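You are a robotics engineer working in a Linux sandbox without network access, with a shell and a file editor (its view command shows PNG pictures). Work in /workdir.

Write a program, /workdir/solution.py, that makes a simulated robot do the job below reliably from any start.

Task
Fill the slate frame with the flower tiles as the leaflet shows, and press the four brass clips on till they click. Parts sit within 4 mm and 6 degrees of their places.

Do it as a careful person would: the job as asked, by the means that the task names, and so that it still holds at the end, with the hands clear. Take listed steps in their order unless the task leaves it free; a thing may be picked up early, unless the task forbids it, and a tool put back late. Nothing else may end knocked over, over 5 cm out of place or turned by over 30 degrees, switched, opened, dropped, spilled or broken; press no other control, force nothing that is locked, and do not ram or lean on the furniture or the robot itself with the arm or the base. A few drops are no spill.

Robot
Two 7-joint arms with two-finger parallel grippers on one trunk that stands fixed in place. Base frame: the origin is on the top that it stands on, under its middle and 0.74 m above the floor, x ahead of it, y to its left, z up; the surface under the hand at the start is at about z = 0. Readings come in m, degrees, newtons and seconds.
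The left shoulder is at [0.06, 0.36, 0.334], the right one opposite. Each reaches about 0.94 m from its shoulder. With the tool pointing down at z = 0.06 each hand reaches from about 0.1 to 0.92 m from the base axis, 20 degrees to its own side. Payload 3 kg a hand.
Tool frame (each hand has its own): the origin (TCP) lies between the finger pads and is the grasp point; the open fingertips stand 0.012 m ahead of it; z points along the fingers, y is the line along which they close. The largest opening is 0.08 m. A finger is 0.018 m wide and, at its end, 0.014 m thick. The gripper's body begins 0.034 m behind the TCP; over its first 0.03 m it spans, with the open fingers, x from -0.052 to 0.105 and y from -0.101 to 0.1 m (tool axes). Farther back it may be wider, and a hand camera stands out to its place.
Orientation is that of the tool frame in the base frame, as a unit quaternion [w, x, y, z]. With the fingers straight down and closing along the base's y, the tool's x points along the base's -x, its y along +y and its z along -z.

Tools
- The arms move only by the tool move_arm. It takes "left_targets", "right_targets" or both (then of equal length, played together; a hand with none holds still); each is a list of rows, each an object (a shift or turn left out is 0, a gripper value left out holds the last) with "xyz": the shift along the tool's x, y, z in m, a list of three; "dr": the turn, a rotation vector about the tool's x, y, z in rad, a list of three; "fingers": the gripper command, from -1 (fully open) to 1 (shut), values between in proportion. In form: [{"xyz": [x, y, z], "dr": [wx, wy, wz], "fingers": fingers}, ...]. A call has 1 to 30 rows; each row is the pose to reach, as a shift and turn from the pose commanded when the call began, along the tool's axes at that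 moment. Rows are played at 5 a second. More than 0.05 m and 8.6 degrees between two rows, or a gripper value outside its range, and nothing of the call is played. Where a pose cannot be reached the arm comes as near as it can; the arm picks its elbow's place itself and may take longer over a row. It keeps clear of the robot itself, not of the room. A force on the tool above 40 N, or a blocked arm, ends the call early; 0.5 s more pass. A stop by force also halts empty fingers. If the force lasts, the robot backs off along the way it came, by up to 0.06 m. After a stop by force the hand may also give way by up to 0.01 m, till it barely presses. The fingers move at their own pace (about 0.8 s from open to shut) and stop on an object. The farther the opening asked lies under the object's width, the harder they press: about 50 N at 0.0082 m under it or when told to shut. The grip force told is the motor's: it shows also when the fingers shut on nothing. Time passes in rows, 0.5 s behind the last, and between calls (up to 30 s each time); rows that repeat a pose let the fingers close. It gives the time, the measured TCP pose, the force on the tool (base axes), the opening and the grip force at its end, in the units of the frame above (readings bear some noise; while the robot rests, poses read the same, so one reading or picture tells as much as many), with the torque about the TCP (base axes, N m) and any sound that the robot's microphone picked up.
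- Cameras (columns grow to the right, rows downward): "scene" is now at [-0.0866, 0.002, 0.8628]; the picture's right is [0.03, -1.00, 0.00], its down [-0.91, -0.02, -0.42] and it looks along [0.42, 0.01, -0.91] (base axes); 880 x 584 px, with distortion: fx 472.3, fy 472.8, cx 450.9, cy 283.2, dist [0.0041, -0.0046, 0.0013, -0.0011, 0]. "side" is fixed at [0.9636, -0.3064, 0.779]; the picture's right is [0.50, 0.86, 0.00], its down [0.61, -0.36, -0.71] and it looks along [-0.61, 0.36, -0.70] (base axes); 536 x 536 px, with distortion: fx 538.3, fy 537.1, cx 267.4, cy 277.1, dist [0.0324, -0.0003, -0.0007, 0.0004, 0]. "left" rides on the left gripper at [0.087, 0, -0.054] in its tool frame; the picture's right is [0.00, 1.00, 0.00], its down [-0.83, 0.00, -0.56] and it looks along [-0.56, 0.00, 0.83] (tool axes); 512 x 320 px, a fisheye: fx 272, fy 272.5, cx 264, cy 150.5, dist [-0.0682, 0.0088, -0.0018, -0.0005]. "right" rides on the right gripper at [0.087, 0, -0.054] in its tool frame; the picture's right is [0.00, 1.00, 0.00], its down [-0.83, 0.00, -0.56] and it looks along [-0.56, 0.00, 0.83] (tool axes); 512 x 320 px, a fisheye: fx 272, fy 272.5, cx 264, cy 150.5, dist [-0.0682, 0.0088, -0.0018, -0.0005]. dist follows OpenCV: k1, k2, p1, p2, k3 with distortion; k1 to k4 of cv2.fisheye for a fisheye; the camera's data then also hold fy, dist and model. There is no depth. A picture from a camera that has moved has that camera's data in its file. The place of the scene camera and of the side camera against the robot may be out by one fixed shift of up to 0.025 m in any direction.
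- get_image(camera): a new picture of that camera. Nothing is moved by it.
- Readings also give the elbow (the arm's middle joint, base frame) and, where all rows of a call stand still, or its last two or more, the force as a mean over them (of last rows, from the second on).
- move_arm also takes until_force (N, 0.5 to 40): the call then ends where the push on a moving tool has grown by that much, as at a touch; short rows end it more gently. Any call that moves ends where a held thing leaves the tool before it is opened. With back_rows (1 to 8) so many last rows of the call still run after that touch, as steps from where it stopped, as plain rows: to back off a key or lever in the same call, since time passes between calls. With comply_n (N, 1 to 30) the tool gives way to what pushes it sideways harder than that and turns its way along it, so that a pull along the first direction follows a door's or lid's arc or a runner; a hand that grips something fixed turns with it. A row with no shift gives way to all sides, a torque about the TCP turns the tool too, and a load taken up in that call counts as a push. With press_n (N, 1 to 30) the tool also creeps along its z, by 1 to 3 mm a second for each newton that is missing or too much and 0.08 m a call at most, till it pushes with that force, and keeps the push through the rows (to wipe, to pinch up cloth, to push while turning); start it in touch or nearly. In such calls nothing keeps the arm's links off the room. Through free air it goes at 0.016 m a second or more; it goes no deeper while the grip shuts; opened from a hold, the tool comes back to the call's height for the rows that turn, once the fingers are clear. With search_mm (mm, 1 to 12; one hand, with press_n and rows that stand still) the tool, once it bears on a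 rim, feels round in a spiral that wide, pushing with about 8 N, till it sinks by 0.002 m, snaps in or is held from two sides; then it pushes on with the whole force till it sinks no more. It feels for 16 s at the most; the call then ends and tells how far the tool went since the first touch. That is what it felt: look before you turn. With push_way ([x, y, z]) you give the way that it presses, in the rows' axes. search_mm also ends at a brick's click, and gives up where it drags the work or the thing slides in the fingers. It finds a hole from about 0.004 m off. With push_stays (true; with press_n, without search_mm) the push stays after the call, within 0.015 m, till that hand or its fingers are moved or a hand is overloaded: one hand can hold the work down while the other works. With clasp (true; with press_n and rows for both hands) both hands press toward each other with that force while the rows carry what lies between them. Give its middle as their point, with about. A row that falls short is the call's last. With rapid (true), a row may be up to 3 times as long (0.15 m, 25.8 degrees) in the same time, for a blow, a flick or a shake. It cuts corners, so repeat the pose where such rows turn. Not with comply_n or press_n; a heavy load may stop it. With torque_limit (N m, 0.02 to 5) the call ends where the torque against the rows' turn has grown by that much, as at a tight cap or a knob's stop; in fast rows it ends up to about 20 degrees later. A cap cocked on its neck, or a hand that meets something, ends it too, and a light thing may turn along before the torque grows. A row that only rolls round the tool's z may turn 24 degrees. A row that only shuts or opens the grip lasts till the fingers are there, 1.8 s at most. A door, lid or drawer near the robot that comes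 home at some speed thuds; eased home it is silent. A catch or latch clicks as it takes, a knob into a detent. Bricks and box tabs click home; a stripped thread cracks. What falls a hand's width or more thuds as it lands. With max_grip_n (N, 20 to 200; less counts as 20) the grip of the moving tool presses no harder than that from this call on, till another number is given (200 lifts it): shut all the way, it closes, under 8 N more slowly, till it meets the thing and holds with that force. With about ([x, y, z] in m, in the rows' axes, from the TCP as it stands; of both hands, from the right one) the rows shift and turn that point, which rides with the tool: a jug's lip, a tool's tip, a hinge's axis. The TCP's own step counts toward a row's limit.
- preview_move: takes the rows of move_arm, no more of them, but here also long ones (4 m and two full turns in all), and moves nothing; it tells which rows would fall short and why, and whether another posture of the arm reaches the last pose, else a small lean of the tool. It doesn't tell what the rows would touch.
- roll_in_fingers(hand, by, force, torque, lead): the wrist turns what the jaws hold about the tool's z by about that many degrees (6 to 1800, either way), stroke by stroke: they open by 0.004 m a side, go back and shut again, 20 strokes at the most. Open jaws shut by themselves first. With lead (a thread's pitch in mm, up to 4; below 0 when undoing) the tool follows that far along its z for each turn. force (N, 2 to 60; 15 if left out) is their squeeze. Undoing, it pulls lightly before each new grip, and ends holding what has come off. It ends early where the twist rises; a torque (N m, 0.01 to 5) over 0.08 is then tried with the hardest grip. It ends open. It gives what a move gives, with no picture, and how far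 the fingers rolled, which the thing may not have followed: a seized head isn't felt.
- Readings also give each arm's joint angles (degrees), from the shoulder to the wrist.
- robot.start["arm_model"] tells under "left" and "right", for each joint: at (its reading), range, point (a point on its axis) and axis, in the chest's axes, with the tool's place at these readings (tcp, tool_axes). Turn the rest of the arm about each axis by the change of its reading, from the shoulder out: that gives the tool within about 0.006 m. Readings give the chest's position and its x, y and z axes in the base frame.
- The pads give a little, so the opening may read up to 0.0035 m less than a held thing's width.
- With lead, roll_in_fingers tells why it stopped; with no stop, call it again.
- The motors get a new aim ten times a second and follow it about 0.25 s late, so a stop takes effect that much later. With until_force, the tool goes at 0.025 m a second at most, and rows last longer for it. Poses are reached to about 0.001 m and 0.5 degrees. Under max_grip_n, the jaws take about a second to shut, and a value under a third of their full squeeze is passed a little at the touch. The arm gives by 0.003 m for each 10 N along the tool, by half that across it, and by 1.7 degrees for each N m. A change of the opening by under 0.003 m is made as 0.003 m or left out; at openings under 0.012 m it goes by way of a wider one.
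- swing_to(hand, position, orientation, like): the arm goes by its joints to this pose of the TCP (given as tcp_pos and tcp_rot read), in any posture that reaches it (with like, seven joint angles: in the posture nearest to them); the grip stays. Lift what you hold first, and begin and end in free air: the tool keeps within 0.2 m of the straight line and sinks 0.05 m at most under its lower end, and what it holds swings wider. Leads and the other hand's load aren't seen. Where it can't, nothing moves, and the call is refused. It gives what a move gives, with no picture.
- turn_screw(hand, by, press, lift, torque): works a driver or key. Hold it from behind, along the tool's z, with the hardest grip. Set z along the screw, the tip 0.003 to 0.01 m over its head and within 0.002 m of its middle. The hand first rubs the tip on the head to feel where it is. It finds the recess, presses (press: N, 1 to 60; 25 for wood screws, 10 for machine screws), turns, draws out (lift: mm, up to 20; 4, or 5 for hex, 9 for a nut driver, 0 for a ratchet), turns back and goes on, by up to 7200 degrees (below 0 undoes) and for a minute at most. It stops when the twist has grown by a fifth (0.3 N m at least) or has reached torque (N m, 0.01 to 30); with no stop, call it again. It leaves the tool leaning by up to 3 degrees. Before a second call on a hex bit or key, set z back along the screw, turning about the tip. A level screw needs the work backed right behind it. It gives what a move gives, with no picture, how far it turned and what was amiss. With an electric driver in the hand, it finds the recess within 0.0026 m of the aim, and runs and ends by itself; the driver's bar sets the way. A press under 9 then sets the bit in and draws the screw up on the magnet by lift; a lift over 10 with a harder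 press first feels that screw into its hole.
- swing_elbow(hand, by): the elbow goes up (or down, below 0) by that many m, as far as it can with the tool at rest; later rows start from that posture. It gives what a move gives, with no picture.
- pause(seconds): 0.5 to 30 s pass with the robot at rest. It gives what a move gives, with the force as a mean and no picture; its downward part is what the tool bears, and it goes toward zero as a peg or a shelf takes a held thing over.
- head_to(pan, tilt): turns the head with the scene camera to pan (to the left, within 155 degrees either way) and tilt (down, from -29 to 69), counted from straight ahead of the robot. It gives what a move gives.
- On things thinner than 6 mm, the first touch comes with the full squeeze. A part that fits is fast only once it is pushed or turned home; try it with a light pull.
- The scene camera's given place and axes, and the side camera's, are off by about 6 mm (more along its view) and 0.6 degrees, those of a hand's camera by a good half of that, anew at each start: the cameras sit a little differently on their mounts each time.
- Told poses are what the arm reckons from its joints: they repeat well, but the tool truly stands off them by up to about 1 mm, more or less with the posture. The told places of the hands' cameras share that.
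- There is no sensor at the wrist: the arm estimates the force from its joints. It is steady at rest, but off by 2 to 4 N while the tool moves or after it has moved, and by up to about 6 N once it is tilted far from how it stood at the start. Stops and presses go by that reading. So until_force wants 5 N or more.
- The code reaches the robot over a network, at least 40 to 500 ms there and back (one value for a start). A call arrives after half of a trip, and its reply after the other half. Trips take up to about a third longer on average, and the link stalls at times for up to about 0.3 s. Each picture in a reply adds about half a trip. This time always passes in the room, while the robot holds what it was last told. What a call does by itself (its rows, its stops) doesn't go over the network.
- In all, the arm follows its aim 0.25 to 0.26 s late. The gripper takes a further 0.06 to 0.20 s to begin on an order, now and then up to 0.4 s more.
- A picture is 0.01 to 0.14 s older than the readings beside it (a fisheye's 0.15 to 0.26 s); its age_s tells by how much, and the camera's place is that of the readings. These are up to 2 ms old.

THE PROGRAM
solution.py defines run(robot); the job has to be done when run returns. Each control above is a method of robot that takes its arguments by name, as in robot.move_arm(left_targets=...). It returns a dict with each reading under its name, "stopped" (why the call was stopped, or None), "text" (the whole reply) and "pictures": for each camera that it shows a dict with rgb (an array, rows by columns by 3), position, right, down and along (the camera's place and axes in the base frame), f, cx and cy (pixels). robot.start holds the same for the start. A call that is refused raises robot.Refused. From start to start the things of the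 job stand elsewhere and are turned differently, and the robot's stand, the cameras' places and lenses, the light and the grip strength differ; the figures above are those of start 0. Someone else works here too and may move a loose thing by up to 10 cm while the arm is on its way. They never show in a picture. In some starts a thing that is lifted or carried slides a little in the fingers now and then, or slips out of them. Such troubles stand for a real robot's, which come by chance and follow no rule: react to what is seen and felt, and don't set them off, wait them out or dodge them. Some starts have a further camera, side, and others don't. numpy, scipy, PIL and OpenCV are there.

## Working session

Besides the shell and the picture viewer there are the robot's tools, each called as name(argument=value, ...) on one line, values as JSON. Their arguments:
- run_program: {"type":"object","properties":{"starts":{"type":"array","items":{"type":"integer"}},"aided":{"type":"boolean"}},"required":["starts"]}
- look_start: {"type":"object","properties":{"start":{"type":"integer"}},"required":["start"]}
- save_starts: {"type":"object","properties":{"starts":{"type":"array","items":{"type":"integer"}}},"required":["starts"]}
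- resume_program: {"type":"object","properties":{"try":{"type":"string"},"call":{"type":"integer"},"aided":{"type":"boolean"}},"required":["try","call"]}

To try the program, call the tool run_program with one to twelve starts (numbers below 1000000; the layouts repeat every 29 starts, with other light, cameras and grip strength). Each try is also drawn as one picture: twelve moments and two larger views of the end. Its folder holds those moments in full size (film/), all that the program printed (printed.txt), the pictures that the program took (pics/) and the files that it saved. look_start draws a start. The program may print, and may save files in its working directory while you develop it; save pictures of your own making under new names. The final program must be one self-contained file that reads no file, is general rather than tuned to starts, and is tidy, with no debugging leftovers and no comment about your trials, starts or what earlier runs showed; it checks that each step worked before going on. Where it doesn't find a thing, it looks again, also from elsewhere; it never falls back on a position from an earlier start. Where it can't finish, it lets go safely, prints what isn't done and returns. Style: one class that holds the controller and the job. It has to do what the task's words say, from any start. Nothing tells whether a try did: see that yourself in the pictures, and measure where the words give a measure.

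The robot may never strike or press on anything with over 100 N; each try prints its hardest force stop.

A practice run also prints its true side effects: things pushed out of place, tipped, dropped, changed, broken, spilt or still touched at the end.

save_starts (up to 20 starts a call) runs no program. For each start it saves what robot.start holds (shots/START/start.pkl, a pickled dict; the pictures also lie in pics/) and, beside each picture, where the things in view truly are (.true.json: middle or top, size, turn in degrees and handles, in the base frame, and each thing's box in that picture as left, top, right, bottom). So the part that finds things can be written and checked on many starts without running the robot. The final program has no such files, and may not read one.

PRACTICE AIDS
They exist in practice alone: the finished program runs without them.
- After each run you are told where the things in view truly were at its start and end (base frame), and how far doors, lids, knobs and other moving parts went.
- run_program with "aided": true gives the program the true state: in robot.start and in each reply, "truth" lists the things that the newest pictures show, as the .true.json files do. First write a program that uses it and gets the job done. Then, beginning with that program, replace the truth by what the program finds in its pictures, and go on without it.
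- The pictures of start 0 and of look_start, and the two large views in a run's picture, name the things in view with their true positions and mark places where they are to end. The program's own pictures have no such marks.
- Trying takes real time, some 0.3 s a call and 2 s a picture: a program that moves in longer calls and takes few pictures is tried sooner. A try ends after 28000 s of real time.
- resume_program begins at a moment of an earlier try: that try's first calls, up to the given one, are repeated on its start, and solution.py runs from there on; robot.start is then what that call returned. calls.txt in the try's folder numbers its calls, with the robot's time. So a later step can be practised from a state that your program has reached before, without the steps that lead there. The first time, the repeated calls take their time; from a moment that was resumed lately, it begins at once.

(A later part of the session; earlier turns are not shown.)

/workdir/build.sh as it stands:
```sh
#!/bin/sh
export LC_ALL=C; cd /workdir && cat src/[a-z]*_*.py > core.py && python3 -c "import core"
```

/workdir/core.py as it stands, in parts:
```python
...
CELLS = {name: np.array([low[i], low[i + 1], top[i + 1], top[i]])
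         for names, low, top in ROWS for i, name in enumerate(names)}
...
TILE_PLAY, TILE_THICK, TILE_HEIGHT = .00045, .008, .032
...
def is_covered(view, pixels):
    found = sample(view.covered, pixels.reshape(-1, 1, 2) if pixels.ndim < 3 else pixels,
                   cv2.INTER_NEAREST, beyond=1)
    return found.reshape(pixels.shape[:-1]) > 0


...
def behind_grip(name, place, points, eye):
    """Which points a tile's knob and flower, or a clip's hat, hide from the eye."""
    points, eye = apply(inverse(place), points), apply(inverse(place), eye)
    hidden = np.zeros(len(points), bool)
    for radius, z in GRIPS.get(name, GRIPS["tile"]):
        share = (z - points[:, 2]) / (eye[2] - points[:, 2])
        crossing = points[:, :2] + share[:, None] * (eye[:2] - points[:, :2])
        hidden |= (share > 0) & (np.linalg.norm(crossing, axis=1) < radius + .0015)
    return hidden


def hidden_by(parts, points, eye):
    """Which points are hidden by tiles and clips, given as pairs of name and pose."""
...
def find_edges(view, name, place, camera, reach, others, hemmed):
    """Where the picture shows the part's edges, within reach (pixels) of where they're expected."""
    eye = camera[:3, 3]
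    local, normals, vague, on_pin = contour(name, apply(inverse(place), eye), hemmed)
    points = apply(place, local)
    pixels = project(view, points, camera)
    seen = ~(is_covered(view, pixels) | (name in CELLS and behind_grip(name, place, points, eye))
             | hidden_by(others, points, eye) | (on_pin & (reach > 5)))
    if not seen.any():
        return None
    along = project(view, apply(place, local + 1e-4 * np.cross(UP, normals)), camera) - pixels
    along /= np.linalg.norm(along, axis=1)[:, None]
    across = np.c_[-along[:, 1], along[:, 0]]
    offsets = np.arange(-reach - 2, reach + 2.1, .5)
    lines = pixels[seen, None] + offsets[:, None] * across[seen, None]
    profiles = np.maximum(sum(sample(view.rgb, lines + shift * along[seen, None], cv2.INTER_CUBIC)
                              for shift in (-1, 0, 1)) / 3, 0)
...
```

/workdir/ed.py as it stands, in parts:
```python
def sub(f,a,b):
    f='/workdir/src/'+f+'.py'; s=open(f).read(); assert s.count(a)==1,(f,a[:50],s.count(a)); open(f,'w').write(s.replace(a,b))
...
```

```bash
cd /workdir && cat src/d_control.py src/e_look.py
```

```text
class Setback(Exception):
    """A step didn't work; the job looks again and tries anew."""


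class TileFitter:
    """Drives the two arms and does the job."""

    def __init__(self, robot):
        self.robot = robot
        self.readings = dict(robot.start)
        chest = np.array(robot.start["chest position"])
        self.arms = {hand: make_arm(robot.start["arm_model"][hand], chest) for hand in HANDS}
        self.told_mounts = {hand: inverse(self.tool(hand)) @ camera_pose(robot.start["pictures"][hand])
                            for hand in HANDS}
        self.mount_errors = {hand: np.zeros(6) for hand in HANDS}
        self.aims = {hand: self.tool(hand) for hand in HANDS}
        self.woods = {}
        self.leaflet = level((.52, 0, 0))
        self.parts = {}
        self.fitted = []
        self.load = None
        self.failed = defaultdict(list)
        self.frame_axis = np.zeros(3)
        self.extra_room = 0.
        self.drags = 0
        self.goes = Counter()
        self.ready = self.in_doubt = False

    # ------------------------------------------------------------------------------ readings

    def tool(self, hand):
        w, x, y, z = self.readings[hand + "_tcp_rot"]
        return pose(self.readings[hand + "_tcp_pos"], Rotation.from_quat([x, y, z, w]).as_matrix())

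    def angles(self, hand):
        return np.radians(self.readings[hand + "_joint angles"])

    def opening(self, hand):
        return self.readings[hand + "_grip_width"]

    def is_squeezing(self, hand):
        return self.readings[hand + "_grasp_force"] > 5

    def look(self, hand):
        picture = self.robot.get_image(camera=hand)["pictures"][hand]
        return make_view(hand, picture, self.told_mounts[hand], self.mount_errors[hand], self.opening(hand))

    # ------------------------------------------------------------------------------ moves

    def play(self, hand, rows, **options):
        reply = self.robot.move_arm(**{hand + "_targets": rows}, **options)
        self.readings.update(reply)
        if self.load and reply.get("heard") in ("snap", "click"):
            self.load.clicked = True
        if reply["stopped"] or "press_n" in options:
            self.aims[hand] = self.tool(hand)
        return reply

    def move(self, hand, target, pace=.02, **options):
        """A short straight move, pace metres a row."""
        step, self.aims[hand] = difference(self.aims[hand], target), target
        count = int(np.clip(np.ceil(max(np.linalg.norm(step[:3]) / pace, np.linalg.norm(step[3:]) / .1)), 1, 30))
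        rows = [{"xyz": list(step[:3] * i / count), "dr": list(step[3:] * i / count)}
                for i in range(1, count + 1)]
        return self.play(hand, rows, **options)

    def set_fingers(self, hand, opening):
        self.play(hand, [{"fingers": max(-1., 1 - 2 * opening / FULL_OPENING)}] * 3)

    def swing_leg(self, hand, target, angles):
        """Go to a pose by the joints; tell whether the robot took the way."""
        x, y, z, w = Rotation.from_matrix(target[:3, :3]).as_quat()
        try:
            self.readings.update(self.robot.swing_to(hand=hand, position=list(target[:3, 3]),
                                                     orientation=[w, x, y, z], like=list(np.degrees(angles))))
        except self.robot.Refused:
            return False
        return True

    def swing(self, hand, target, angles, splits=5):
        """Like swing_leg, in legs so straight that the robot doesn't choose a way of its own."""
        middle = (self.angles(hand) + angles) / 2
        halfway = forward(self.arms[hand], middle)[0]
        bulge = np.linalg.norm((halfway - (self.tool(hand) + target) / 2)[:3, 3])
        if bulge > .13 or not self.swing_leg(hand, target, angles):
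            if np.abs(angles - middle).max() > .12:
                return (splits > 0 and self.swing(hand, halfway, middle, splits - 1)
                        and self.swing(hand, target, angles, splits - 1))
            if not self.can_reach(hand, target, straight=True):
                return False
            self.move(hand, target)
        self.aims[hand] = target
        if np.linalg.norm(self.tool(hand)[:3, 3] - target[:3, 3]) > .004:
            self.aims[hand] = self.tool(hand)
            self.check_grip()
            raise Setback("the arm was stopped on its way")
        return True

    # ------------------------------------------------------------------------------ room to move

    def obstacles(self, hand, without=(), other_angles=None):
        """The post, the other arm and the parts as balls."""
        other = other_hand(hand)
        tool, capsules = links(self.arms[other], self.angles(other) if other_angles is None else other_angles)
        capsules += [(*apply(tool, [(x, -.07, -.07), (x, .07, -.07)]), .06) for x in (0, .06)]
        return np.vstack([balls(start, end, radius + .045) for start, end, radius in capsules]
                         + [balls(*capsule) for capsule in [*POST, *foot_of(self.arms[hand])]]
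                         + [part_balls(kind_of(name), place) for name, place in self.parts.items()
                            if name not in without])

    def from_feet(self, points):
        """How far points are from the foot of the nearer arm."""
        return cdist(points[:, :2], [arm.points[0, :2] for arm in self.arms.values()]).min(1)

    def load_balls(self, hand):
        """What a hand holds, as balls in the tool's axes."""
        return part_balls(kind_of(self.load.name), self.load.held) if self.load and self.load.hand == hand else ()

    def clearance(self, hand, angles, obstacles, opening, load=()):
        """How near the arm, and the balls of a load in the tool's axes, come to anything."""
        tool, capsules = links(self.arms[hand], angles)
        centres, radii = obstacles[:, :3], obstacles[:, 3]
        blocks = gripper_blocks(opening)
        local = apply(inverse(tool), centres)
        gaps = [(block_distance(blocks, local) - radii).min()]
        gaps += [(segment_distance(centres, start, end) - radii).min() - radius
                 for start, end, radius in capsules[:2]]
        far = np.linalg.norm(centres[:, :2] - self.arms[hand].points[0, :2], axis=1) > .1
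        gaps += [(segment_distance(centres[far], start, end) - radii[far]).min() - radius
                 for start, end, radius in capsules[2:4]]
        corners = apply(tool, np.array([list(product(*block.T)) for block in blocks]))
        gaps.append(corners[:-6, :, 2].min() - BOARD_TOP)
        rounded = [np.c_[corners.reshape(-1, 3), np.zeros(8 * len(blocks))], balls(*capsules[0], 1.)]
        if len(load):
            gaps.append((cdist(load[:, :3], local) - load[:, 3:] - radii).min())
            rounded.append(np.c_[apply(tool, load[:, :3]), load[:, 3]])
        rounded = np.vstack(rounded)
        x, _, z = apply(inverse(self.leaflet), rounded[:, :3]).T
        before = (LEAFLET_SLOPE * z - x) / np.hypot(1, LEAFLET_SLOPE)
        gaps.append((np.maximum(before, z - LEAFLET_TOP) - rounded[:, 3]).min())
        return min(gaps)

    def detours(self, hand, start, target):
        """Ways between two tool poses, the shortest first: the rise at the start, the stops, the descent at the end."""
        foot = self.arms[hand].points[0] * [1, 1, 0]
        yield 0, [], 0
        for rise in (.025, .06, .12):
            yield from ((rise, [], 0), (0, [], rise), (rise, [], rise))
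        for y, rise in product((0., .5 * foot[1]), (0., .06, .14)):
            for yaw in np.unique([heading(start), heading(target)]):
                yield rise, [pose((.38, y, .22), pointing(yaw))], rise
        for radius, rise in product((.36, .43, .3), (.03, .1, .2)):
            stops = []
            for end in (start, target):
                way = (end[:3, 3] - foot) * [1, 1, 0]
                stops.append(pose(foot + radius * way / np.linalg.norm(way) + UP * (end[2, 3] + rise),
                                  pointing(heading(end))))
            yield from ((0, stops[:1], 0), (0, stops[1:], 0), (0, stops, 0),
                        (rise, stops, 0), (0, stops, rise), (rise, stops, rise))

    def clear_ways(self, hand, target):
        """Ways to a tool pose that keep clear of everything known, each a list of poses with their postures."""
        arm, opening, obstacles = self.arms[hand], self.opening(hand), self.obstacles(hand)
        start, load = self.tool(hand), self.load_balls(hand)

        def room(angles):
            return self.clearance(hand, angles, obstacles, opening, load)

        def is_clear(angles):
            spot = forward(arm, angles)[0][:3, 3]
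            needed = min(.015, *(at_ends + .1 * np.maximum(np.linalg.norm(ends - spot, axis=1) - .04, 0)))
            return spot[2] > floor and room(angles) >= needed

        first, last = self.angles(hand), posture(arm, target)
        if last is None:
            return
        ends = np.array([start[:3, 3], target[:3, 3]])
        floor = np.clip(CARRY_HEIGHT + TILE_GRIP.height, *(ends[:, 2].min() - [.06, .012]))
        at_ends = np.array([min(.7 * room(first), room(first) - .001), .7 * room(last)])
        for keep, (rise, stops, descent) in product((True, False), self.detours(hand, start, target)):
            stops = ([(raised(start, rise), first)] * (rise > 0) + [(stop, None) for stop in stops]
                     + [(raised(target, descent), last)] * (descent > 0))
            legs = [(stop, posture(arm, stop, near if keep else None)) for stop, near in stops] + [(target, last)]
            postures = [first] + [angles for _, angles in legs]
            if any(angles is None for angles in postures):
                continue
            way = [angles for a, b in zip(postures, postures[1:])
                   for angles in np.linspace(a, b, int(np.abs(b - a)[:4].max() / .04 + np.abs(b - a).max() / .2) + 3)]
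            if all(map(is_clear, way)):
                yield legs

    def travel(self, hand, target):
        """Swing the arm to a tool pose by the first clear way that the robot takes."""
        for refused in (0, 1, 2, 4, 7, 11):
            way = next(islice(self.clear_ways(hand, target), refused, None), None)
            if way is None:
                break
            if all(self.swing(hand, *leg) for leg in way):
                return
        raise Setback("no clear way was found")

    def can_reach(self, hand, target, straight=False):
        """Whether the robot itself finds a clear posture for a tool pose, or a straight way there."""
        step = difference(self.aims[hand], target)
        text = self.robot.preview_move(**{hand + "_targets": [{"xyz": list(step[:3]), "dr": list(step[3:])}]})["text"]
        return "every row is in reach" in text or not straight and "another posture of the arm reaches" in text

    def lift(self, hand):
        self.move(hand, lifted(self.aims[hand], self.load_balls(hand)), .008)

    def parking(self, hand):
        """A pose out to the side, where the arm's shoulder is turned edge on to the frame."""
        foot = self.arms[hand].points[0] * [1, 1, 0]
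        yaw = 130 * np.sign(foot[1])
        return pose(apply(level(foot, yaw), [.41, 0, .26]), pointing(yaw))

    def park(self, hand):
        if np.linalg.norm(difference(self.tool(hand), self.parking(hand))) > .05:
            self.travel(hand, self.parking(hand))

    def take_turn(self, hand):
        """Get the other arm out of this one's way."""
        self.park(other_hand(hand))

    # ------------------------------------------------------------------------------ looking

    def gaze(self, hand, targets):
        """A picture from the first of some tool poses that the arm gets to, as a list of one or none."""
        for target in targets:
            angles = posture(self.arms[hand], target)
            if angles is None or self.clearance(hand, angles, self.obstacles(hand), self.opening(hand),
                                                self.load_balls(hand)) < .015:
                continue
            try:
                self.travel(hand, target)
            except Setback:
                continue
            return [self.look(hand)]
        return []

    def others(self, name):
        """The tiles and clips that may hide some of a part."""
        found = [(kind_of(other), place) for other, place in self.parts.items() if other not in (name, "frame")]
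        if self.load and self.load.name != name:
            found.append((kind_of(self.load.name), self.tool(self.load.hand) @ self.load.held))
        return found

    def bears(self, place):
        """Whether there may be something at a level place to lie on."""
        if "frame" not in self.parts:
            return True
        spot = (inverse(self.parts["frame"]) @ place)[:3, 3]
        beside = outside(OUTLINES["frame"], spot)
        if place[2, 3] < BOARD_TOP + FLOOR / 2:
            return beside > .005
        return beside < 0 and (place[2, 3] > BOARD_TOP + FLOOR + .001
                               or any(outside(CELLS[name], spot) < 0 for name in self.missing(TILE_ORDER)))

    def settled(self, views, name, guess):
        """A part's fit from a rough guess. If it seems to lie flat, it is put on the nearest surface."""
        kind = kind_of(name)
        others = [(other, place) for other, place in self.others(name) if .025 < apart(place, guess) < .2]
        tilting = .15 * (not is_flat(guess))
        spread = {"frame": (.01, .01, .003, .05, .05, .05), "clip": (.006, .006, .008, tilting, tilting, 0)}.get(
            kind, (.006, .006, .008, .15, .15, .1))
        found = fit(views, kind, guess, spread, (9, 5, 3, 2), others)
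        eye, origin = views[-1].camera[:3, 3], found.pose[:3, 3]
        places = [level(eye + (origin - eye) * (eye[2] - z) / (eye[2] - origin[2]), yaw_of(found.pose))
                  for z in sorted(SURFACES, key=lambda z: abs(z - origin[2]))]
        places = [place for place in places if kind == "frame" or self.bears(place)]
        if places and tilt_of(found.pose) < (3 if kind == "frame" else 7):
            flat = fit(views, kind, places[0], np.multiply(spread, (1, 1, 0, 0, 0, 1)), (4, 2, 2), others)
            if flat.support > found.support - .2:
                return flat
        return found

    def mapped(self, view):
        """A picture's top view and the masks of the surfaces in it."""
        if not hasattr(view, "flat"):
            view.flat = top_view(view)
            if view.hand not in self.woods:
                self.woods[view.hand] = wood_tint(view.flat)
            view.masks = surfaces(view.flat, self.woods[view.hand])
        return view.flat, view.masks

    def is_on_table(self, name, place):
        """Whether a place is where a part may be, and not a patch of the floor or a picture on the leaflet."""
        near = kind_of(name) != "clip" or apart(place, self.parts["frame"]) < .5
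        return near and .08 < place[0, 3] < self.leaflet[0, 3] + .01 and abs(place[1, 3]) < .7

    def recognise(self, view, name):
        """What a picture shows that is shaped and coloured like a part, as fits with a merit."""
        found = []
        for poses in sightings(*self.mapped(view), kind_of(name))[:6 if kind_of(name) == "clip" else 3]:
            for guess, misfit in poses:
                if misfit < min(poses[0][1] + .0007, .006) and self.is_on_table(name, guess):
                    result = self.settled([view], name, guess)
                    result.merit = result.support - 100 * misfit - .2 * slant(view, guess)
                    result.eye = view.camera[:3, 3]
                    found += [result] * bool(result.support > .5 and self.is_new(name, result))
        return sorted(found, key=lambda result: -result.merit)

    def overview(self, hand, shift):
        """Pictures straight down on this hand's half of the board."""
        self.take_turn(hand)
        self.set_fingers(hand, 0.)
        side, views = np.sign(self.arms[hand].points[0, 1]), []
        for y in (.39, .13):
            views += self.gaze(hand, [pose((x + shift[0], side * y + shift[1], .3), pointing(0, 32)) for x in (.37, .41)])
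        return views[::-1]

    def survey(self, names):
        """Find parts on the board, looking from other places too while some are missing or keep failing."""
        views = []
        for rounds, shift in enumerate(((0, 0), (-.04, .08), (.03, -.08)), 1):
            views += [view for hand in HANDS for view in self.overview(hand, shift)]
            feet = [x for view in views for x in leaflet_foot(*self.mapped(view))]
            if len(feet) > 50:
                self.leaflet = level((np.median(feet), 0, 0))
            self.parts = {name: place for name, place in self.parts.items() if name not in names}
            seen = {kind: [found for view in views for found in self.recognise(view, kind)]
                    for kind in set(map(kind_of, names))}
            for name in names:
                self.pick_sighting(name, seen[kind_of(name)], views)
            if all(name in self.parts and self.goes[name] < 4 * rounds for name in names):
                break
        self.pair_clips()

    def credit(self, name, found):
        """How believable a fit is: borne out by the pictures, resting on something, and best of all lying flat."""
        lowest = apply(found.pose, body_of(kind_of(name)))[:, 2].min()
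        afloat = min(abs(lowest - z) for z in SURFACES
                     if z == 0 or name == "frame" or self.bears(level([*found.pose[:2, 3], z])))
        return found.support + .1 * is_flat(found.pose) - 25 * max(0., afloat - .002)

    def pick_sighting(self, name, seen, views):
        """Note the place of a part: of the sightings like the best one, that which all the views bear out best."""
        rivals = []
        for sighting in sorted(seen, key=lambda sighting: -sighting.merit):
            near = sorted((view for view in views if slant(view, sighting.pose) < 1.2),
                          key=lambda view: -slant(view, sighting.pose))
            alike = not rivals or apart(sighting.pose, rivals[0].pose) < .03
            if alike and len(rivals) < 8 and self.is_new(name, sighting):
                found = self.settled(near, name, sighting.pose) if near else sighting
                found.eye = sighting.eye
                rivals += [found] * self.is_new(name, found)
        if rivals:
            self.parts[name] = max(rivals, key=lambda rival: self.credit(name, rival)).pose

    def is_new(self, name, found):
        """Whether the line of sight to a sighting misses all the other tiles and clips that are known."""
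        beyond = 2 * found.pose[:3, 3] - found.eye
        return name == "frame" or all(
            segment_distance(apply(place, np.outer((0, grip_of(other).height), UP)), found.eye, beyond).min() > .017
            for other, place in self.others(name))

    def pair_clips(self):
        """Name the loose clips after the free pins, the nearest pairs first."""
        names = self.missing(CLIPS) if "frame" in self.parts else []
        loose = {name: self.parts.pop(name) for name in names if name in self.parts}
        for name, old in sorted(product(names, loose), key=lambda pair: apart(self.goal(pair[0]), loose[pair[1]])):
            if name not in self.parts and old in loose:
                self.parts[name] = loose.pop(old)

    def look_round(self, hand, place, ahead=.02, heights=(.15, .19), leans=(10, 25)):
        """Pictures of a place from all the sides that the hand can turn to."""
        self.take_turn(hand)
        centre, foot = place[:3, 3], self.arms[hand].points[0]
        bearing, views = np.arctan2(centre[1] - foot[1], centre[0] - foot[0]), []
        for offset in (-80, -10, 60, 130, 185):
            yaw = bearing - np.radians(offset) * np.sign(foot[1])
            views += self.gaze(hand, [
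                pose(centre + turn(UP * yaw) @ [ahead, 0, 0] + turn(UP * bearing) @ [out, 0, height],
                     pointing(np.degrees(yaw), lean))
                for height, out, lean in product(heights, (0, .05, -.05), leans)])
        return views

    def examine(self, name):
        """Look at a clip closely from several sides, to tell which way up it lies."""
        place, views = self.parts[name], []
        for hand in sorted(HANDS, key=lambda hand: abs(apart(place, pose(self.arms[hand].points[0])) - .5)):
            if len(views) < 3:
                self.set_fingers(hand, FULL_OPENING)
                views += self.look_round(hand, place, -.015, (.08, .11), (0, 15))
        self.pick_sighting(name, [found for view in views for found in self.recognise(view, name)
                                  if apart(found.pose, place) < .04], views)

    def calibrate(self, hand):
        """Learn how the camera sits on the hand from pictures of the frame, and return them."""
        views = self.look_round(hand, self.parts["frame"])
        frame = self.parts["frame"]
        frame = pose([*frame[:2, 3], BOARD_TOP], frame[:3, :3])
        found = fit(views, "frame", frame, (.01, .01, .0005, .05, .05, .05), (14, 8, 4, 2.5, 2.5),
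                    self.others("frame"), mount_spread=(.004,) * 3 + (.008,) * 3)
        if len(views) < 3 or found.support < .45:
            raise Setback("the frame wasn't seen well enough")
        self.mount_errors[hand] = difference(pose(), nudged(nudged(pose(), self.mount_errors[hand]), found.mount))
        self.place_frame(found.pose)
        for view in views:
            view.camera = nudged(view.camera, found.mount)
        return views

    def place_frame(self, frame):
        """Note where the frame is, the same way round as before; what is fitted to it goes with it."""
        self.parts["frame"] = frame @ level((0, 0, 0), 180 * (frame[:3, 0] @ self.frame_axis < 0))
        self.frame_axis = self.parts["frame"][:3, 0]
        self.parts.update({name: self.goal(name) for name in self.fitted})

    def follow_frame(self, view):
        """Bring the frame's place up to date from a close picture, or else look for it from above."""
        last = self.parts["frame"]
        spread, others = np.array([.002, .002, 0, 0, 0, .01]), self.others("frame")
        found = fit([view], "frame", last, spread, (5, 3, 2, 2), others)
        if found.support < .65:
            shifted = fit([view], "frame", last, 4 * spread, (20, 12, 6, 3, 2), others)
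            found = shifted if shifted.support > .75 else found
        if found.support > .45:
            return self.place_frame(found.pose)
        self.ready = False
        self.lift(view.hand)
        for above in self.gaze(view.hand, [pose((x, last[1, 3], .3), pointing(0, 32)) for x in (.37, .41)]):
            for found in self.recognise(above, "frame")[:1]:
                self.place_frame(found.pose)
        raise Setback("the frame isn't where it was")
```

```bash
cd /workdir && sed -n 1,260p src/f_job.py
```

```text
    # ------------------------------------------------------------------------------ planning

    def ease(self, hand, tool, obstacles, opening):
        """How much room the arm has at a tool pose and on the ways in and out; below zero if none."""
        arm, room = self.arms[hand], .03
        for stop in [tool, backed(tool, HOVER)] + [lifted(tool)] * bool(tilt_of(tool) < 160):
            angles = posture(arm, stop)
            if angles is None:
                return -1.
            room = min(room, self.clearance(hand, angles, obstacles, opening), .08 * joint_room(arm, angles))
            if room < 0:
                break
        return room / (1 + .3 * angles[4] ** 2)

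    def surroundings(self, hand, *names):
        """The obstacles that a hand meets when it handles some parts, with the other arm parked."""
        other = other_hand(hand)
        return self.obstacles(hand, names, posture(self.arms[other], self.parking(other)))

    def holds(self, name, place, ways, opening, without=()):
        """The ease of those ways (hand, yaw, lean) to hold a part at a place that leave room."""
        obstacles = {hand: self.surroundings(hand, name, *without) for hand in HANDS}
        eases = {way: self.ease(way[0], grasp(name, place, *way[1:]), obstacles[way[0]], opening) for way in ways}
        return {way: ease for way, ease in eases.items() if ease > .002}

    def choose(self, name, eases, least=0.):
        """The easiest way that the robot can reach, shunning those near one that has failed."""
        def merit(way):
            failures = sum(.5 + (abs((way[1] - yaw + 180) % 360 - 180) < 25)
                           for hand, yaw, _ in self.failed[name] if hand == way[0])
            return eases[way] * .5 ** failures / (1 + abs(way[2]) / 30)

        if max(map(merit, eases), default=0) <= least:
            return None
        for way in sorted(eases, key=merit, reverse=True)[:50]:
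            hand, tool = way[0], grasp(name, self.parts[name], *way[1:])
            self.take_turn(hand)
            if self.can_reach(hand, tool) and any(self.clear_ways(hand, backed(tool, HOVER))):
                return way
        return None

    def goal(self, name):
        if name in CELLS:
            return self.parts["frame"] @ pose([*KNOBS[name], FLOOR])
        return self.parts["frame"] @ pose([*PINS[CLIPS.index(name)], RIM])

    def direct_ways(self, name, place, at_goal):
        """The ways to take a part from a place that also serve at its goal, and leave room enough."""
        if name in CLIPS:
            eases = self.holds(name, place, product({way[0] for way in at_goal}, YAWS, [0]), CLIP_GRIP.approach)
        else:
            eases = self.holds(name, place, at_goal, TILE_GRIP.approach)
            eases = {way: 1.5 / (1 / ease + 1 / at_goal[way]) for way, ease in eases.items()}
        return {way: ease for way, ease in eases.items() if ease > .004}

    def goal_ways(self, name):
        """The ease of the ways to hold a part at its goal."""
        ways, opening = list(product(HANDS, YAWS, [0])), grip_of(name).release
        eases = self.holds(name, self.goal(name), ways, opening)
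        if eases:
            return eases
        if not self.holds(name, self.goal(name), ways, opening, without=self.missing()):
            self.extra_room += max(0., -self.shortfall(self.parts["frame"])) + .01
            self.ready = False
        raise Setback("no hand has room at the frame")

    def plan(self, name, at_goal):
        """A way to take a part: one that also serves at its goal, or else one that leans as little as will do."""
        place, eases = self.parts[name], {}
        grip = grip_of(name, place)
        if grip is TOPPLED_GRIP:
            place = self.parts[name] = spun(place, UP)
            way = self.choose(name, self.holds(name, place, product(HANDS, [0], RIGHTING_LEANS), grip.approach), .002)
        else:
            way = is_flat(place) and self.choose(name, self.direct_ways(name, place, at_goal), .002)
        for leans in LEANS:
            if not way:
                eases.update(self.holds(name, place, product(HANDS, YAWS, leans), grip.approach))
                way = self.choose(name, eases, .005 * (leans is not LEANS[-1]))
        if not way:
            del self.parts[name]
            raise Setback("no hand has room to take it")
        return way

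    def free_spot(self, hold, at_goal):
        """A pose on the board to set the load down at with a hold, so that it can be taken anew for its goal."""
        hand, name, grip, origin = self.load.hand, self.load.name, self.load.grip, self.load.origin
        frame, foot = self.parts["frame"], self.leaflet[0, 3]
        spots = np.array(list(product(foot - np.arange(.06, .29, .02), frame[1, 3] + np.arange(-.3, .31, .02))))
        things = np.vstack([part_balls(kind_of(other), place) for other, place in self.parts.items()])
        radius = np.linalg.norm(OUTLINES[kind_of(name)], axis=1).max()
        room = np.min([(cdist(spots, things[:, :2]) - things[:, 3]).min(1) - radius, foot - spots[:, 0],
                       self.from_feet(spots) - ELBOW_ROOM - .025], 0)
        room[outside(OUTLINES["frame"], apply(inverse(frame), at_height(spots, 0.))) < 0] = -1
        unsure = (np.linalg.norm(spots - origin[:2, 3], axis=1) < .06) * (not is_flat(origin))
        obstacles = self.obstacles(hand)
        for i in np.argsort(.04 * np.abs(spots[:, 1]) + .02 * unsure - np.minimum(room, grip.room))[:60]:
            if room[i] < .004:
                continue
            places = [level([*spots[i], BOARD_TOP], yaw) for yaw in YAWS[::2]]
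            eases = [self.ease(hand, place @ hold, obstacles, grip.release) for place in places]
            for j in np.argsort(eases)[::-1][:4]:
                tool = places[j] @ hold
                if (eases[j] > .006 and self.direct_ways(name, places[j], at_goal) and self.can_reach(hand, tool)
                        and any(self.clear_ways(hand, lifted(tool, self.load_balls(hand))))):
                    return places[j]
        raise Setback("no free spot was found on the board")

    # ------------------------------------------------------------------------------ handling

    def find_again(self, name, views):
        """Bring a part's place up to date from close pictures."""
        last = self.parts[name]
        found = self.settled(views, name, last)
        if len(views) == 1 or found.support < .7:
            found = max([found, *self.recognise(views[-1], name)],
                        key=lambda result: result.support + .08 * (result is found))
        if found.support < .5:
            del self.parts[name]
            raise Setback("it isn't where it was")
        self.parts[name] = spun(found.pose, last[:3, 0]) if name in CLIPS else found.pose
        if apart(last, found.pose) > .015:
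            raise Setback("it lies otherwise than was thought")

    def take(self, name, hand, yaw, lean):
        """Grasp a part."""
        grip = grip_of(name, self.parts[name])
        self.set_fingers(hand, grip.approach)
        self.travel(hand, backed(grasp(name, self.parts[name], yaw, lean), HOVER))
        views = []
        for back in (.032, 0):
            views.append(self.look(hand))
            self.find_again(name, views)
            tool = grasp(name, self.parts[name], yaw, lean)
            if (grip_of(name, self.parts[name]) is not grip
                    or np.linalg.norm(difference(self.aims[hand], tool)[3:]) > .3
                    or self.ease(hand, tool, self.obstacles(hand, [name]), self.opening(hand)) < -.001):
                raise Setback("it lies otherwise than was thought")
            self.move(hand, backed(tool, back), .005, until_force=TOUCH + 3)
            if np.linalg.norm(difference(self.tool(hand), backed(tool, back))[:3]) > .003:
                raise Setback("the fingers didn't get to it")
        self.set_fingers(hand, 0.)
        narrowest, widest = grip.widths
        if not (narrowest < self.opening(hand) < widest and self.is_squeezing(hand)):
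            raise Setback("the grasp missed")
        place = self.parts.pop(name)
        held = inverse(self.tool(hand)) @ place
        held[1, 3] -= apply(held, UP * grip.height)[1]
        self.load = SimpleNamespace(name=name, hand=hand, grip=grip, held=held, width=self.opening(hand),
                                    origin=place, clings=False, clicked=False)
        seen, support = self.measure_load(self.look(hand), (.0015, .001, 0, 0, 0, .04), (8, 4, 2, 2))
        if support > .45:
            self.load.held = seen

    def is_fast(self):
        """Whether the load holds on to the frame against a light pull."""
        hand, start = self.load.hand, self.tool(self.load.hand)
        if outside(OUTLINES["frame"], (inverse(self.parts["frame"]) @ start)[:3, 3]) > 0:
            return False
        self.move(hand, raised(start, .0035), .001)
        rise = self.tool(hand)[2, 3] - start[2, 3]
        self.move(hand, start, .002)
        return rise < .0015

    def check_grip(self):
        if self.load and (self.opening(self.load.hand) < self.load.width / 2 or not self.is_squeezing(self.load.hand)):
            self.load = None
            raise Setback("it slipped out of the fingers")

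    def measure_load(self, view, spread, reaches):
        """How the load sits in the hand by a picture, and how well that is supported."""
        self.check_grip()
        found = fit([view], kind_of(self.load.name), view.tool @ self.load.held,
                    np.multiply(spread, [1] * 3 + [self.load.name in CELLS] * 3), reaches, pivot=view.tool)
        return inverse(view.tool) @ found.pose, found.support

    def watch_load(self, view):
        """Follow the load if it has slid in the fingers, as long as it still hangs level."""
        held, support = self.measure_load(view, (.0005, .0005, .001, 0, .01, .01), (4, 2, 2))
        if support < .8:
            slid = self.measure_load(view, (.0015, .0007, .001, .04, .04, .04), (14, 8, 4, 2))
            if slid[1] > support + .15:
                held, support = slid
        if support < .45:
            raise Setback("it can't be made out in the fingers")
        self.load.held = held
        if 180 - tilt_of(held) > 4:
            raise Setback("it has tipped in the fingers")

    def let_go(self):
        """Open the fingers and lift them off the load, then shut them to feel whether it has come along."""
        load, hand, opening = self.load, self.load.hand, self.load.grip.release
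        place = self.tool(hand) @ load.held
        self.set_fingers(hand, opening)
        if load.clings:
            self.move(hand, raised(self.aims[hand], -.01), .002, until_force=TOUCH + 6)
            self.set_fingers(hand, opening + .016)
        self.move(hand, backed(self.aims[hand], HOVER), .01)
        self.set_fingers(hand, 0.)
        if self.opening(hand) > SHUT:
            load.clings, load.width = True, self.opening(hand)
            raise Setback("it clings to a finger")
        self.load, self.parts[load.name] = None, place

    def set_down(self, way, at_goal):
        """Put the load on a free spot of the board."""
        hand, name = self.load.hand, self.load.name
        self.lift(hand)
        self.check_grip()
        hold = grasp(name, pose(), way[1], np.clip(way[2], *self.load.grip.leans))
        spot = self.free_spot(hold, at_goal)
        self.travel(hand, lifted(spot @ hold, self.load_balls(hand)))
        self.check_grip()
        self.move(hand, raised(spot @ hold, .025), .006, until_force=TOUCH)
        self.move(hand, raised(spot @ hold, -.006), .004, until_force=TOUCH)
        self.let_go()
        self.parts[name] = spot

    def turned_goal(self, yaw):
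        return self.goal(self.load.name) @ level((0, 0, 0), yaw)

    def insert(self):
        """Put the load in its cell or on its pin."""
        hand, name, yaw = self.load.hand, self.load.name, 0
        self.lift(hand)
        self.check_grip()
        if name in CLIPS:
            obstacles = self.obstacles(hand)
            yaw = max(YAWS, key=lambda yaw: self.ease(
                hand, self.turned_goal(yaw) @ inverse(self.load.held), obstacles, CLIP_GRIP.release))
        goal = self.turned_goal(yaw)
        self.travel(hand, raised(goal, CARRY_HEIGHT - goal[2, 3]) @ inverse(self.load.held))
        for high in (True, False):
            view = self.look(hand)
            self.check_grip()
            if high:
                self.watch_load(view)
            self.follow_frame(view)
            self.move(hand, raised(self.turned_goal(yaw), .013) @ inverse(self.load.held), .005, until_force=TOUCH)
        self.sink(self.turned_goal(yaw))
        if name in CLIPS:
            self.press_home(hand)

    def sink(self, goal):
        """Lower the load into its goal; where it is held up, press it, and then feel round for the way in."""
        hand, name = self.load.hand, self.load.name
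        self.move(hand, raised(goal, -.006) @ inverse(self.load.held), .002, until_force=TOUCH)
        for options in ({"press_n": 14}, {"press_n": 10, "search_mm": 4}, None):
            self.check_grip()
            offset = (self.tool(hand) @ self.load.held - goal)[:3, 3]
            self.robot.say("gap", name, (offset * 1e3).round(1), offset[2])
            if offset[2] < (.002 if name in CELLS else .003) + .0015 * (options is None):
                break
            if options is None:
                raise Setback("it didn't go in")
            self.play(hand, [{}] * 5, **options)
        if name in CELLS and np.hypot(*offset[:2]) > .003:
            self.move(hand, pose([*-offset[:2], .0005]) @ self.aims[hand], .001, until_force=6)
```

```bash
cd /workdir && sed -n 260,500p src/f_job.py; cat g8.py; cat tk.py; cat wrapper.py
```

```text
    def press_home(self, hand):
        """Push the clip in the hand ever harder till it clicks, giving way to the sides."""
        for _ in range(12):
            aside = np.multiply(self.readings[hand + "_contact_force"], (.0001, .0001, 0))
            if self.load.clicked or self.move(hand, pose(aside) @ backed(self.aims[hand], -.002), .001)["stopped"]:
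                break
        self.check_grip()
        if not (self.load.clicked or self.is_fast()):
            raise Setback("it didn't click")

    def is_seated(self, name, views, play=.0032):
        """Whether pictures show a tile lying flat in its cell; if they show it well, its place is noted."""
        cell = CELLS[name]
        beside = (cell + np.roll(cell, -1, 0)) / 2 + .005 * side_normals(cell)
        hemmed = [i for i, point in enumerate(beside)
                  if all(outside(CELLS[other], point) > 0 for other in self.missing(TILE_ORDER))]
        spread = np.multiply((.002, .002, .002, .04, .04, .03), (1, 1, *[len(views) > 1] * 3, 1))
        found = fit(views, name, self.goal(name), spread, others=self.others(name), hemmed=hemmed)
        off = difference(self.goal(name), found.pose)
        self.robot.say("seat" if len(views) == 1 else "check", name, round(found.support, 2), (off * ([1e3] * 3 + [57.3] * 3)).round(1))
        if found.support > .6:
            self.parts[name] = found.pose
        return found.support > .6 and np.hypot(*off[:2]) < play and off[2] < .0028 and np.linalg.norm(off[3:]) < .087

    # ------------------------------------------------------------------------------ the frame

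    def shortfall(self, frame):
        """By how much a frame's place is too near to an arm's foot, or so near the board's edge that it may tip."""
        pins = apply(frame, at_height(PINS, RIM))
        goals = apply(frame, at_height([*PINS, *KNOBS.values()], RIM))
        return self.extra_room + max(ELBOW_ROOM - self.from_feet(goals).min(),
                                     self.leaflet[0, 3] - BOARD_DEPTH - (frame[0, 3] + 3 * pins[:, 0].min()) / 4)

    def pulls(self):
        """Straight pulls that bring the frame to a good place, the least first: a pin's number and the frame's end pose."""
        start, found = self.parts["frame"], []
        loose = [place[:3, 3] for name, place in self.parts.items() if name not in ("frame", *self.fitted)]
        for (number, pin), shift in product(enumerate(PINS), circle(.004, 24)):
            end = start
            for steps in range(50 * (shift @ start[:2, :2] @ pin > 0)):
                end = dragged(end, pin, shift)
                if apply(end, at_height(OUTLINES["frame"], 0.))[:, 0].max() > self.leaflet[0, 3] - .03:
                    break
                if self.shortfall(end) < -.006:
                    shoved = sum(max(0., .035 - outside(OUTLINES["frame"], apply(inverse(end), spot))) for spot in loose)
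                    found.append((.004 * steps + .1 * abs(difference(start, end)[5]) + shoved, number, end))
                    break
        return [pull[1:] for pull in sorted(found, key=lambda pull: pull[0])]

    def plan_pull(self):
        """A hand, the tool's pose at a pin or at the clip on it, and its pose at the end of the pull."""
        frame, opening = self.parts["frame"], CLIP_GRIP.approach
        for number, end in self.pulls()[:25]:
            name, grip, options = CLIPS[number], pose([*PINS[number], RIM + CLIP_GRIP.height]), []
            for hand in HANDS:
                here, there = (self.surroundings(hand, *names) for names in ([name], ["frame", *self.fitted]))
                for yaw in YAWS[::2]:
                    tools = [pose((place @ grip)[:3, 3], pointing(yaw)) for place in (frame, end)]
                    ease = min(self.ease(hand, tools[0], here, opening), self.ease(hand, tools[1], there, opening))
                    across = abs(tools[0][:3, 1] @ (tools[1] - tools[0])[:3, 3]) / apart(*tools)
                    options += [(min(ease, .003) * (1 + across) + ease / 100, hand, tools)] * bool(ease > .001)
            if options:
                _, hand, tools = max(options, key=lambda option: option[0])
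                return hand, *(raised(tool, -.0025 * (name not in self.fitted)) for tool in tools)
        raise Setback("it can't be pulled to a better place")

    def pull_frame(self):
        """Take the frame by a pin and slide it to where both the hands and the frame have room."""
        self.drags += 1
        hand, start, end = self.plan_pull()
        frame = self.parts["frame"]
        self.take_turn(hand)
        self.set_fingers(hand, CLIP_GRIP.approach)
        self.travel(hand, raised(start, HOVER))
        self.follow_frame(self.look(hand))
        start = self.parts["frame"] @ inverse(frame) @ start
        self.move(hand, raised(start, .02), .005, until_force=TOUCH)
        self.move(hand, start, .002, until_force=TOUCH + 3)
        self.set_fingers(hand, 0.)
        if not .002 < self.opening(hand) < CLIP_GRIP.widths[1]:
            raise Setback("the grasp missed the pin")
        while apart(start, end) > .005:
            self.move(hand, end, .0025, until_force=32)
            start = self.tool(hand) if apart(start, self.tool(hand)) > .004 else end
        self.set_fingers(hand, CLIP_GRIP.approach)
        self.lift(hand)

    def prepare(self):
        """Find the frame, learn the cameras on it, get it to a good place and find the parts."""
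        self.survey(["frame", *self.missing(TILE_ORDER)])
        if "frame" not in self.parts:
            raise Setback("it wasn't found")
        self.place_frame(self.parts["frame"])
        views = [view for hand in HANDS for view in self.calibrate(hand)]
        frame = self.parts["frame"]
        if self.shortfall(frame) > .005 and self.drags < 6:
            return self.pull_frame()
        evidence = np.mean([fleck_contrast(view, frame) for view in views])
        self.robot.say("flecks", evidence, yaw_of(frame))
        if evidence + .02 * frame[0, 1] < 0 and not self.fitted:
            self.frame_axis = -self.frame_axis
            self.place_frame(frame)
        self.survey(self.missing())
        self.ready = True

    # ------------------------------------------------------------------------------ the job

    def missing(self, names=TILE_ORDER + CLIPS):
        return [name for name in names if name not in self.fitted]

    def note_fitted(self, name):
        self.parts[name] = self.goal(name)
        self.fitted += self.missing([name])

    def fit_part(self, name):
        """One go at bringing a part to its goal, or to a spot from where the next go can."""
        if name not in self.parts:
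            self.survey(self.missing())
        if name not in self.parts:
            self.goes[name] += 2
            raise Setback("it wasn't found")
        if name in CLIPS and (self.goes[name] > 1 or not is_flat(self.parts[name])):
            self.examine(name)
        at_goal = self.goal_ways(name)
        way = hand, _, lean = self.plan(name, at_goal)
        self.robot.say("plan", name, way)
        self.failed[name].append(way)
        self.take(name, *way)
        self.failed[name].clear()
        if not self.is_fast():
            serves = way in at_goal or name in CLIPS and lean == 0 and any(hand == other[0] for other in at_goal)
            if not (serves and is_flat(self.load.origin)):
                return self.set_down(way, at_goal)
            try:
                self.insert()
            except Setback as setback:
                if not self.load:
                    raise
                self.note_setback(name, setback)
                return self.set_down(way, at_goal)
        self.finish(name, hand)

    def finish(self, name, hand):
        """Let go of a part in the frame, and check that it is in its place."""
        if name in CLIPS and apart(self.tool(hand), self.goal(name)) < .008:
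            self.fitted.append(name)
        self.let_go()
        if name in CELLS:
            view = self.look(hand)
            self.follow_frame(view)
        if not (self.is_seated(name, [view]) if name in CELLS else name in self.fitted):
            raise Setback("it isn't in its place")
        self.note_fitted(name)
        self.in_doubt = name in CELLS and not self.missing(TILE_ORDER)

    def inspect(self):
        """Look at the frame from all round, and see which tiles are in their cells."""
        hand = HANDS[int(self.parts["frame"][1, 3] < 0)]
        self.set_fingers(hand, FULL_OPENING)
        views = self.look_round(hand, self.parts["frame"])
        if not views:
            raise Setback("the frame can't be looked at")
        self.follow_frame(views[-1])
        pins = [pin for pin, clip in zip(PINS, CLIPS) if clip in self.fitted]
        inside = [name for name in TILE_ORDER if name in self.parts and apart(self.parts[name], self.goal(name)) < .01]
        for name in inside:
            if any(outside(CELLS[name], pin) < BRIM_RADIUS for pin in pins):
                continue
            believed = self.parts[name]
            if self.is_seated(name, views, .0045 if len(inside) == len(CELLS) else .0032):
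                self.note_fitted(name)
                continue
            print(f"{name}: it isn't in its place")
            self.fitted = [other for other in self.fitted if other != name]
            if self.parts[name] is believed:
                del self.parts[name]
        self.in_doubt = False

    def get_clear(self):
        """Let go of everything without dropping it, and lift both hands."""
        for _ in range(4):
            if self.load:
                hand = self.load.hand
                self.move(hand, raised(self.aims[hand], -self.aims[hand][2, 3]), .004, until_force=TOUCH)
                with suppress(Setback):
                    self.let_go()
        self.load = None
        for hand in HANDS:
            if self.tool(hand)[2, 3] < CARRY_HEIGHT + TILE_GRIP.height - .01:
                if self.opening(hand) > SHUT:
                    self.set_fingers(hand, max(self.opening(hand) + .01 * self.is_squeezing(hand), CLIP_GRIP.release))
                self.move(hand, backed(self.aims[hand], .03), .01)
                self.lift(hand)

    def note_setback(self, label, setback):
        print(f"{label}: {setback}")
        self.in_doubt = True

    def attempt(self, label, step, *arguments):
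        """Have a go at a step, and get clear if it fails."""
        self.goes[label] += 1
        try:
            step(*arguments)
        except (Setback, self.robot.Refused, np.linalg.LinAlgError) as setback:
            self.note_setback(label, setback)
            self.get_clear()

    def next_step(self):
        """What to do next, as a label, a method and its arguments; None at the end."""
        if not self.ready:
            return "frame", self.prepare
        if self.in_doubt and self.fitted and self.goes["inspection"] < GOES_IN_ALL:
            return "inspection", self.inspect
        name = min(self.missing(TILE_ORDER) or self.missing(), default=None,
                   key=lambda name: self.goes[name] // GOES_IN_A_ROW)
        return name and (name, self.fit_part, name)

    def run(self):
        for hand in HANDS:
            self.move(hand, raised(self.tool(hand), max(0, .34 - self.tool(hand)[2, 3])), .04)
        while (step := self.next_step()) and self.goes[step[0]] < GOES_IN_ALL:
            self.attempt(*step)
        for hand in 2 * HANDS:
            self.attempt(f"{hand} arm", self.park, hand)
        print("Not done: " + ", ".join(self.missing()) if self.missing() else "All tiles and clips are fitted.")


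def run(robot):
    TileFitter(robot).run()
import sys,os,importlib
sys.modules['core']=importlib.import_module(sys.argv[1] if len(sys.argv)>1 else 'core')
from lib import *
import core
from multiprocessing import Pool
def job(a,pic=False):
    run,n=a; f,v=case(run,n); R=[]; fit0=core.fit
    core.fit=lambda *a,**k:(R.append(fit0(*a,**k)),R[-1])[1]
    f.load.width=0
    try: f.watch_load(v)
    except Setback as e: return None
    finally: core.fit=fit0
    p=v.tool@f.load.held; T=min([t for t in v.truth if 'clip' in t['name']],key=lambda t:np.hypot(*(p[:2,3]-t['centre'][:2])))
    e=v.tool[:3,:3].T@(apply(p,UP*.008)-T['centre'])*1e3
    return shot(v,R[:1],Z=3,label='%.2f'%R[0].support)[450:850,550:1050] if pic else (run,n,R[0].support,e)
if __name__=='__main__':
    J=[(run,n) for run in sorted(os.listdir('cases')) if '026_start24' not in run for n,c in index(run).items() if c['snap']['stack'][-1]=='insert' and 'clip' in c['snap']['load'].name and n-2 not in index(run) and c['st'][c['hand']+'_grip_width']>.01]
    R=Pool(2).map(job,J); print(len(R),sum(r is None for r in R)); R=[r for r in R if r]; E=np.array([r[3] for r in R])
    print('sup',np.percentile([r[2] for r in R],[0,3,10,50]),'mean',E.mean(0),'sd',E.std(0),'max',np.abs(E).max(0))
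    sheet([job(r[:2],True) for r in sorted(R,key=lambda r:r[2])[:6]],3)
"""replays the close looks at clips: python3 tk.py [core module]"""
import sys,os,importlib
sys.modules['core']=importlib.import_module(sys.argv[1] if len(sys.argv)>1 else 'core')
from lib import *
from multiprocessing import Pool
def job(a):
    run,n1,n2,n3=a; f,v=case(run,n1); loose=[c for c in f.missing(CLIPS) if c in f.parts]
    if not loose: return
    name=min(loose,key=lambda c:apart(f.parts[c],v.tool))
    if apart(f.parts[name],v.tool)>.02: return
    T=min([t for t in v.truth if 'clip' in t['name']],key=lambda t:np.hypot(*(v.tool[:2,3]-t['centre'][:2])),default=None)
    if T is None or T['tilt']>5: return
    try: f.find_again(name,[v]); t1=tilt_of(f.parts[name]); f.find_again(name,[v,case(run,n2)[1]])
    except Setback as e: return (run,n1,str(e))
    e=(apply(f.parts[name],UP*.008)-T['centre'])*1e3; t2=tilt_of(f.parts[name])
    g,w=case(run,n3); 
    if g.load is None: return (run,n1,e,t1,t2,None,None)
    held,sup=g.measure_load(w,(.0015,.001,0,0,0,.04),(8,4,2,2))
    return (run,n1,e,t1,t2,sup,(held-g.load.held)[:3,3]*1e3)
if __name__=='__main__':
    J=[]
    for run in sorted(os.listdir('cases')):
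        ns=[n for n,c in index(run).items() if c['snap']['stack'][-1]=='take']
        J+=[(run,n,n+2,n+5) for n in ns if n+2 in ns and n+5 in ns and index(run)[n]['snap']['load'] is None]
    R=[r for r in Pool(2).map(job,J) if r]; ok=[r for r in R if len(r)>3]
    print(len(R),[r for r in R if len(r)==3],[(r[0],r[1],round(r[3]),round(r[4])) for r in ok if max(r[3],r[4])>1])
    print('err',np.percentile(np.abs([r[2] for r in ok]),[50,90,100],axis=0).round(1).tolist())
    H=[r for r in ok if r[5] is not None]; print('held sup',np.percentile([r[5] for r in H],[0,10,50]).round(2),'shift mean',np.mean([r[6] for r in H],0),'sd',np.std([r[6] for r in H],0))
import sys; sys.path.insert(0,'/workdir')
import importlib, traceback, builtins, time
import core; importlib.reload(core)
from rec import Rec
import diag
def run(robot):
    r=Rec(robot); f=core.TileFitter(r); core.print=lambda *a:(r.say('PRINT',*a),builtins.print(*a))
    diag.attach(f,r)
    try: f.run()
    except Exception: r.say(traceback.format_exc()); print(traceback.format_exc()[-600:])
    finally: r.save()
```

```bash
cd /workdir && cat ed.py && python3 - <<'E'
from ed import *
sub('b_vision','''    seen = ~(is_covered(view, pixels) | (name in CELLS and behind_grip(name, place, points, eye))
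             | hidden_by(others, points, eye) | (on_pin & (reach > 5)))
''','''    seen = ~(is_covered(view, pixels) | hidden_by(others, points, eye) | (on_pin & (reach > 5)))
    if name in CELLS or np.linalg.norm((place - view.tool)[:3, 3]) < TILE_HEIGHT:
        seen &= ~behind_grip(name, place, points, eye)
''')
E
./build.sh && export OMP_NUM_THREADS=1 && python3 g8.py && python3 g8.py core_031 && python3 tk.py
```

```text
def sub(f,a,b):
    f='/workdir/src/'+f+'.py'; s=open(f).read(); assert s.count(a)==1,(f,a[:50],s.count(a)); open(f,'w').write(s.replace(a,b))
def between(f,a,b,new):
    f='/workdir/src/'+f+'.py'; s=open(f).read(); assert s.count(a)==1,(a,s.count(a)); i=s.index(a); j=s.index(b,i+1); open(f,'w').write(s[:i]+new+s[j:])
112 0
sup [0.48 0.52 0.6  1.  ] mean [-0.12  0.11  0.02] sd [0.92 0.68 0.56] max [4.71 1.6  1.86]
112 0
sup [0.   0.84 0.92 1.  ] mean [-0.11  0.11  0.18] sd [0.85 0.69 0.59] max [2.96 1.58 2.85]
174 [] []
err [[0.5, 0.5, 0.0], [1.2, 1.4, 0.0], [2.9, 2.3, 2.5]]
held sup [0.42 0.77 1.  ] shift mean [-0.12  0.07  0.  ] sd [0.76 0.43 0.  ]
```

```bash
cd /workdir && python3 - <<'E'
from ed import *
sub('b_vision','hidden |= (share > 0) & (np.linalg','hidden |= (share > -1e-6) & (np.linalg')
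E
./build.sh && export OMP_NUM_THREADS=1 && python3 g8.py && python3 tk.py
```

```text
112 0
sup [0.   0.84 0.92 1.  ] mean [-0.11  0.11  0.18] sd [0.85 0.69 0.59] max [2.96 1.58 2.85]
174 [] []
err [[0.5, 0.5, 0.0], [1.2, 1.4, 0.0], [2.9, 2.3, 2.5]]
held sup [0. 1. 1.] shift mean [-0.    0.07 -0.  ] sd [0.69 0.44 0.  ]
```

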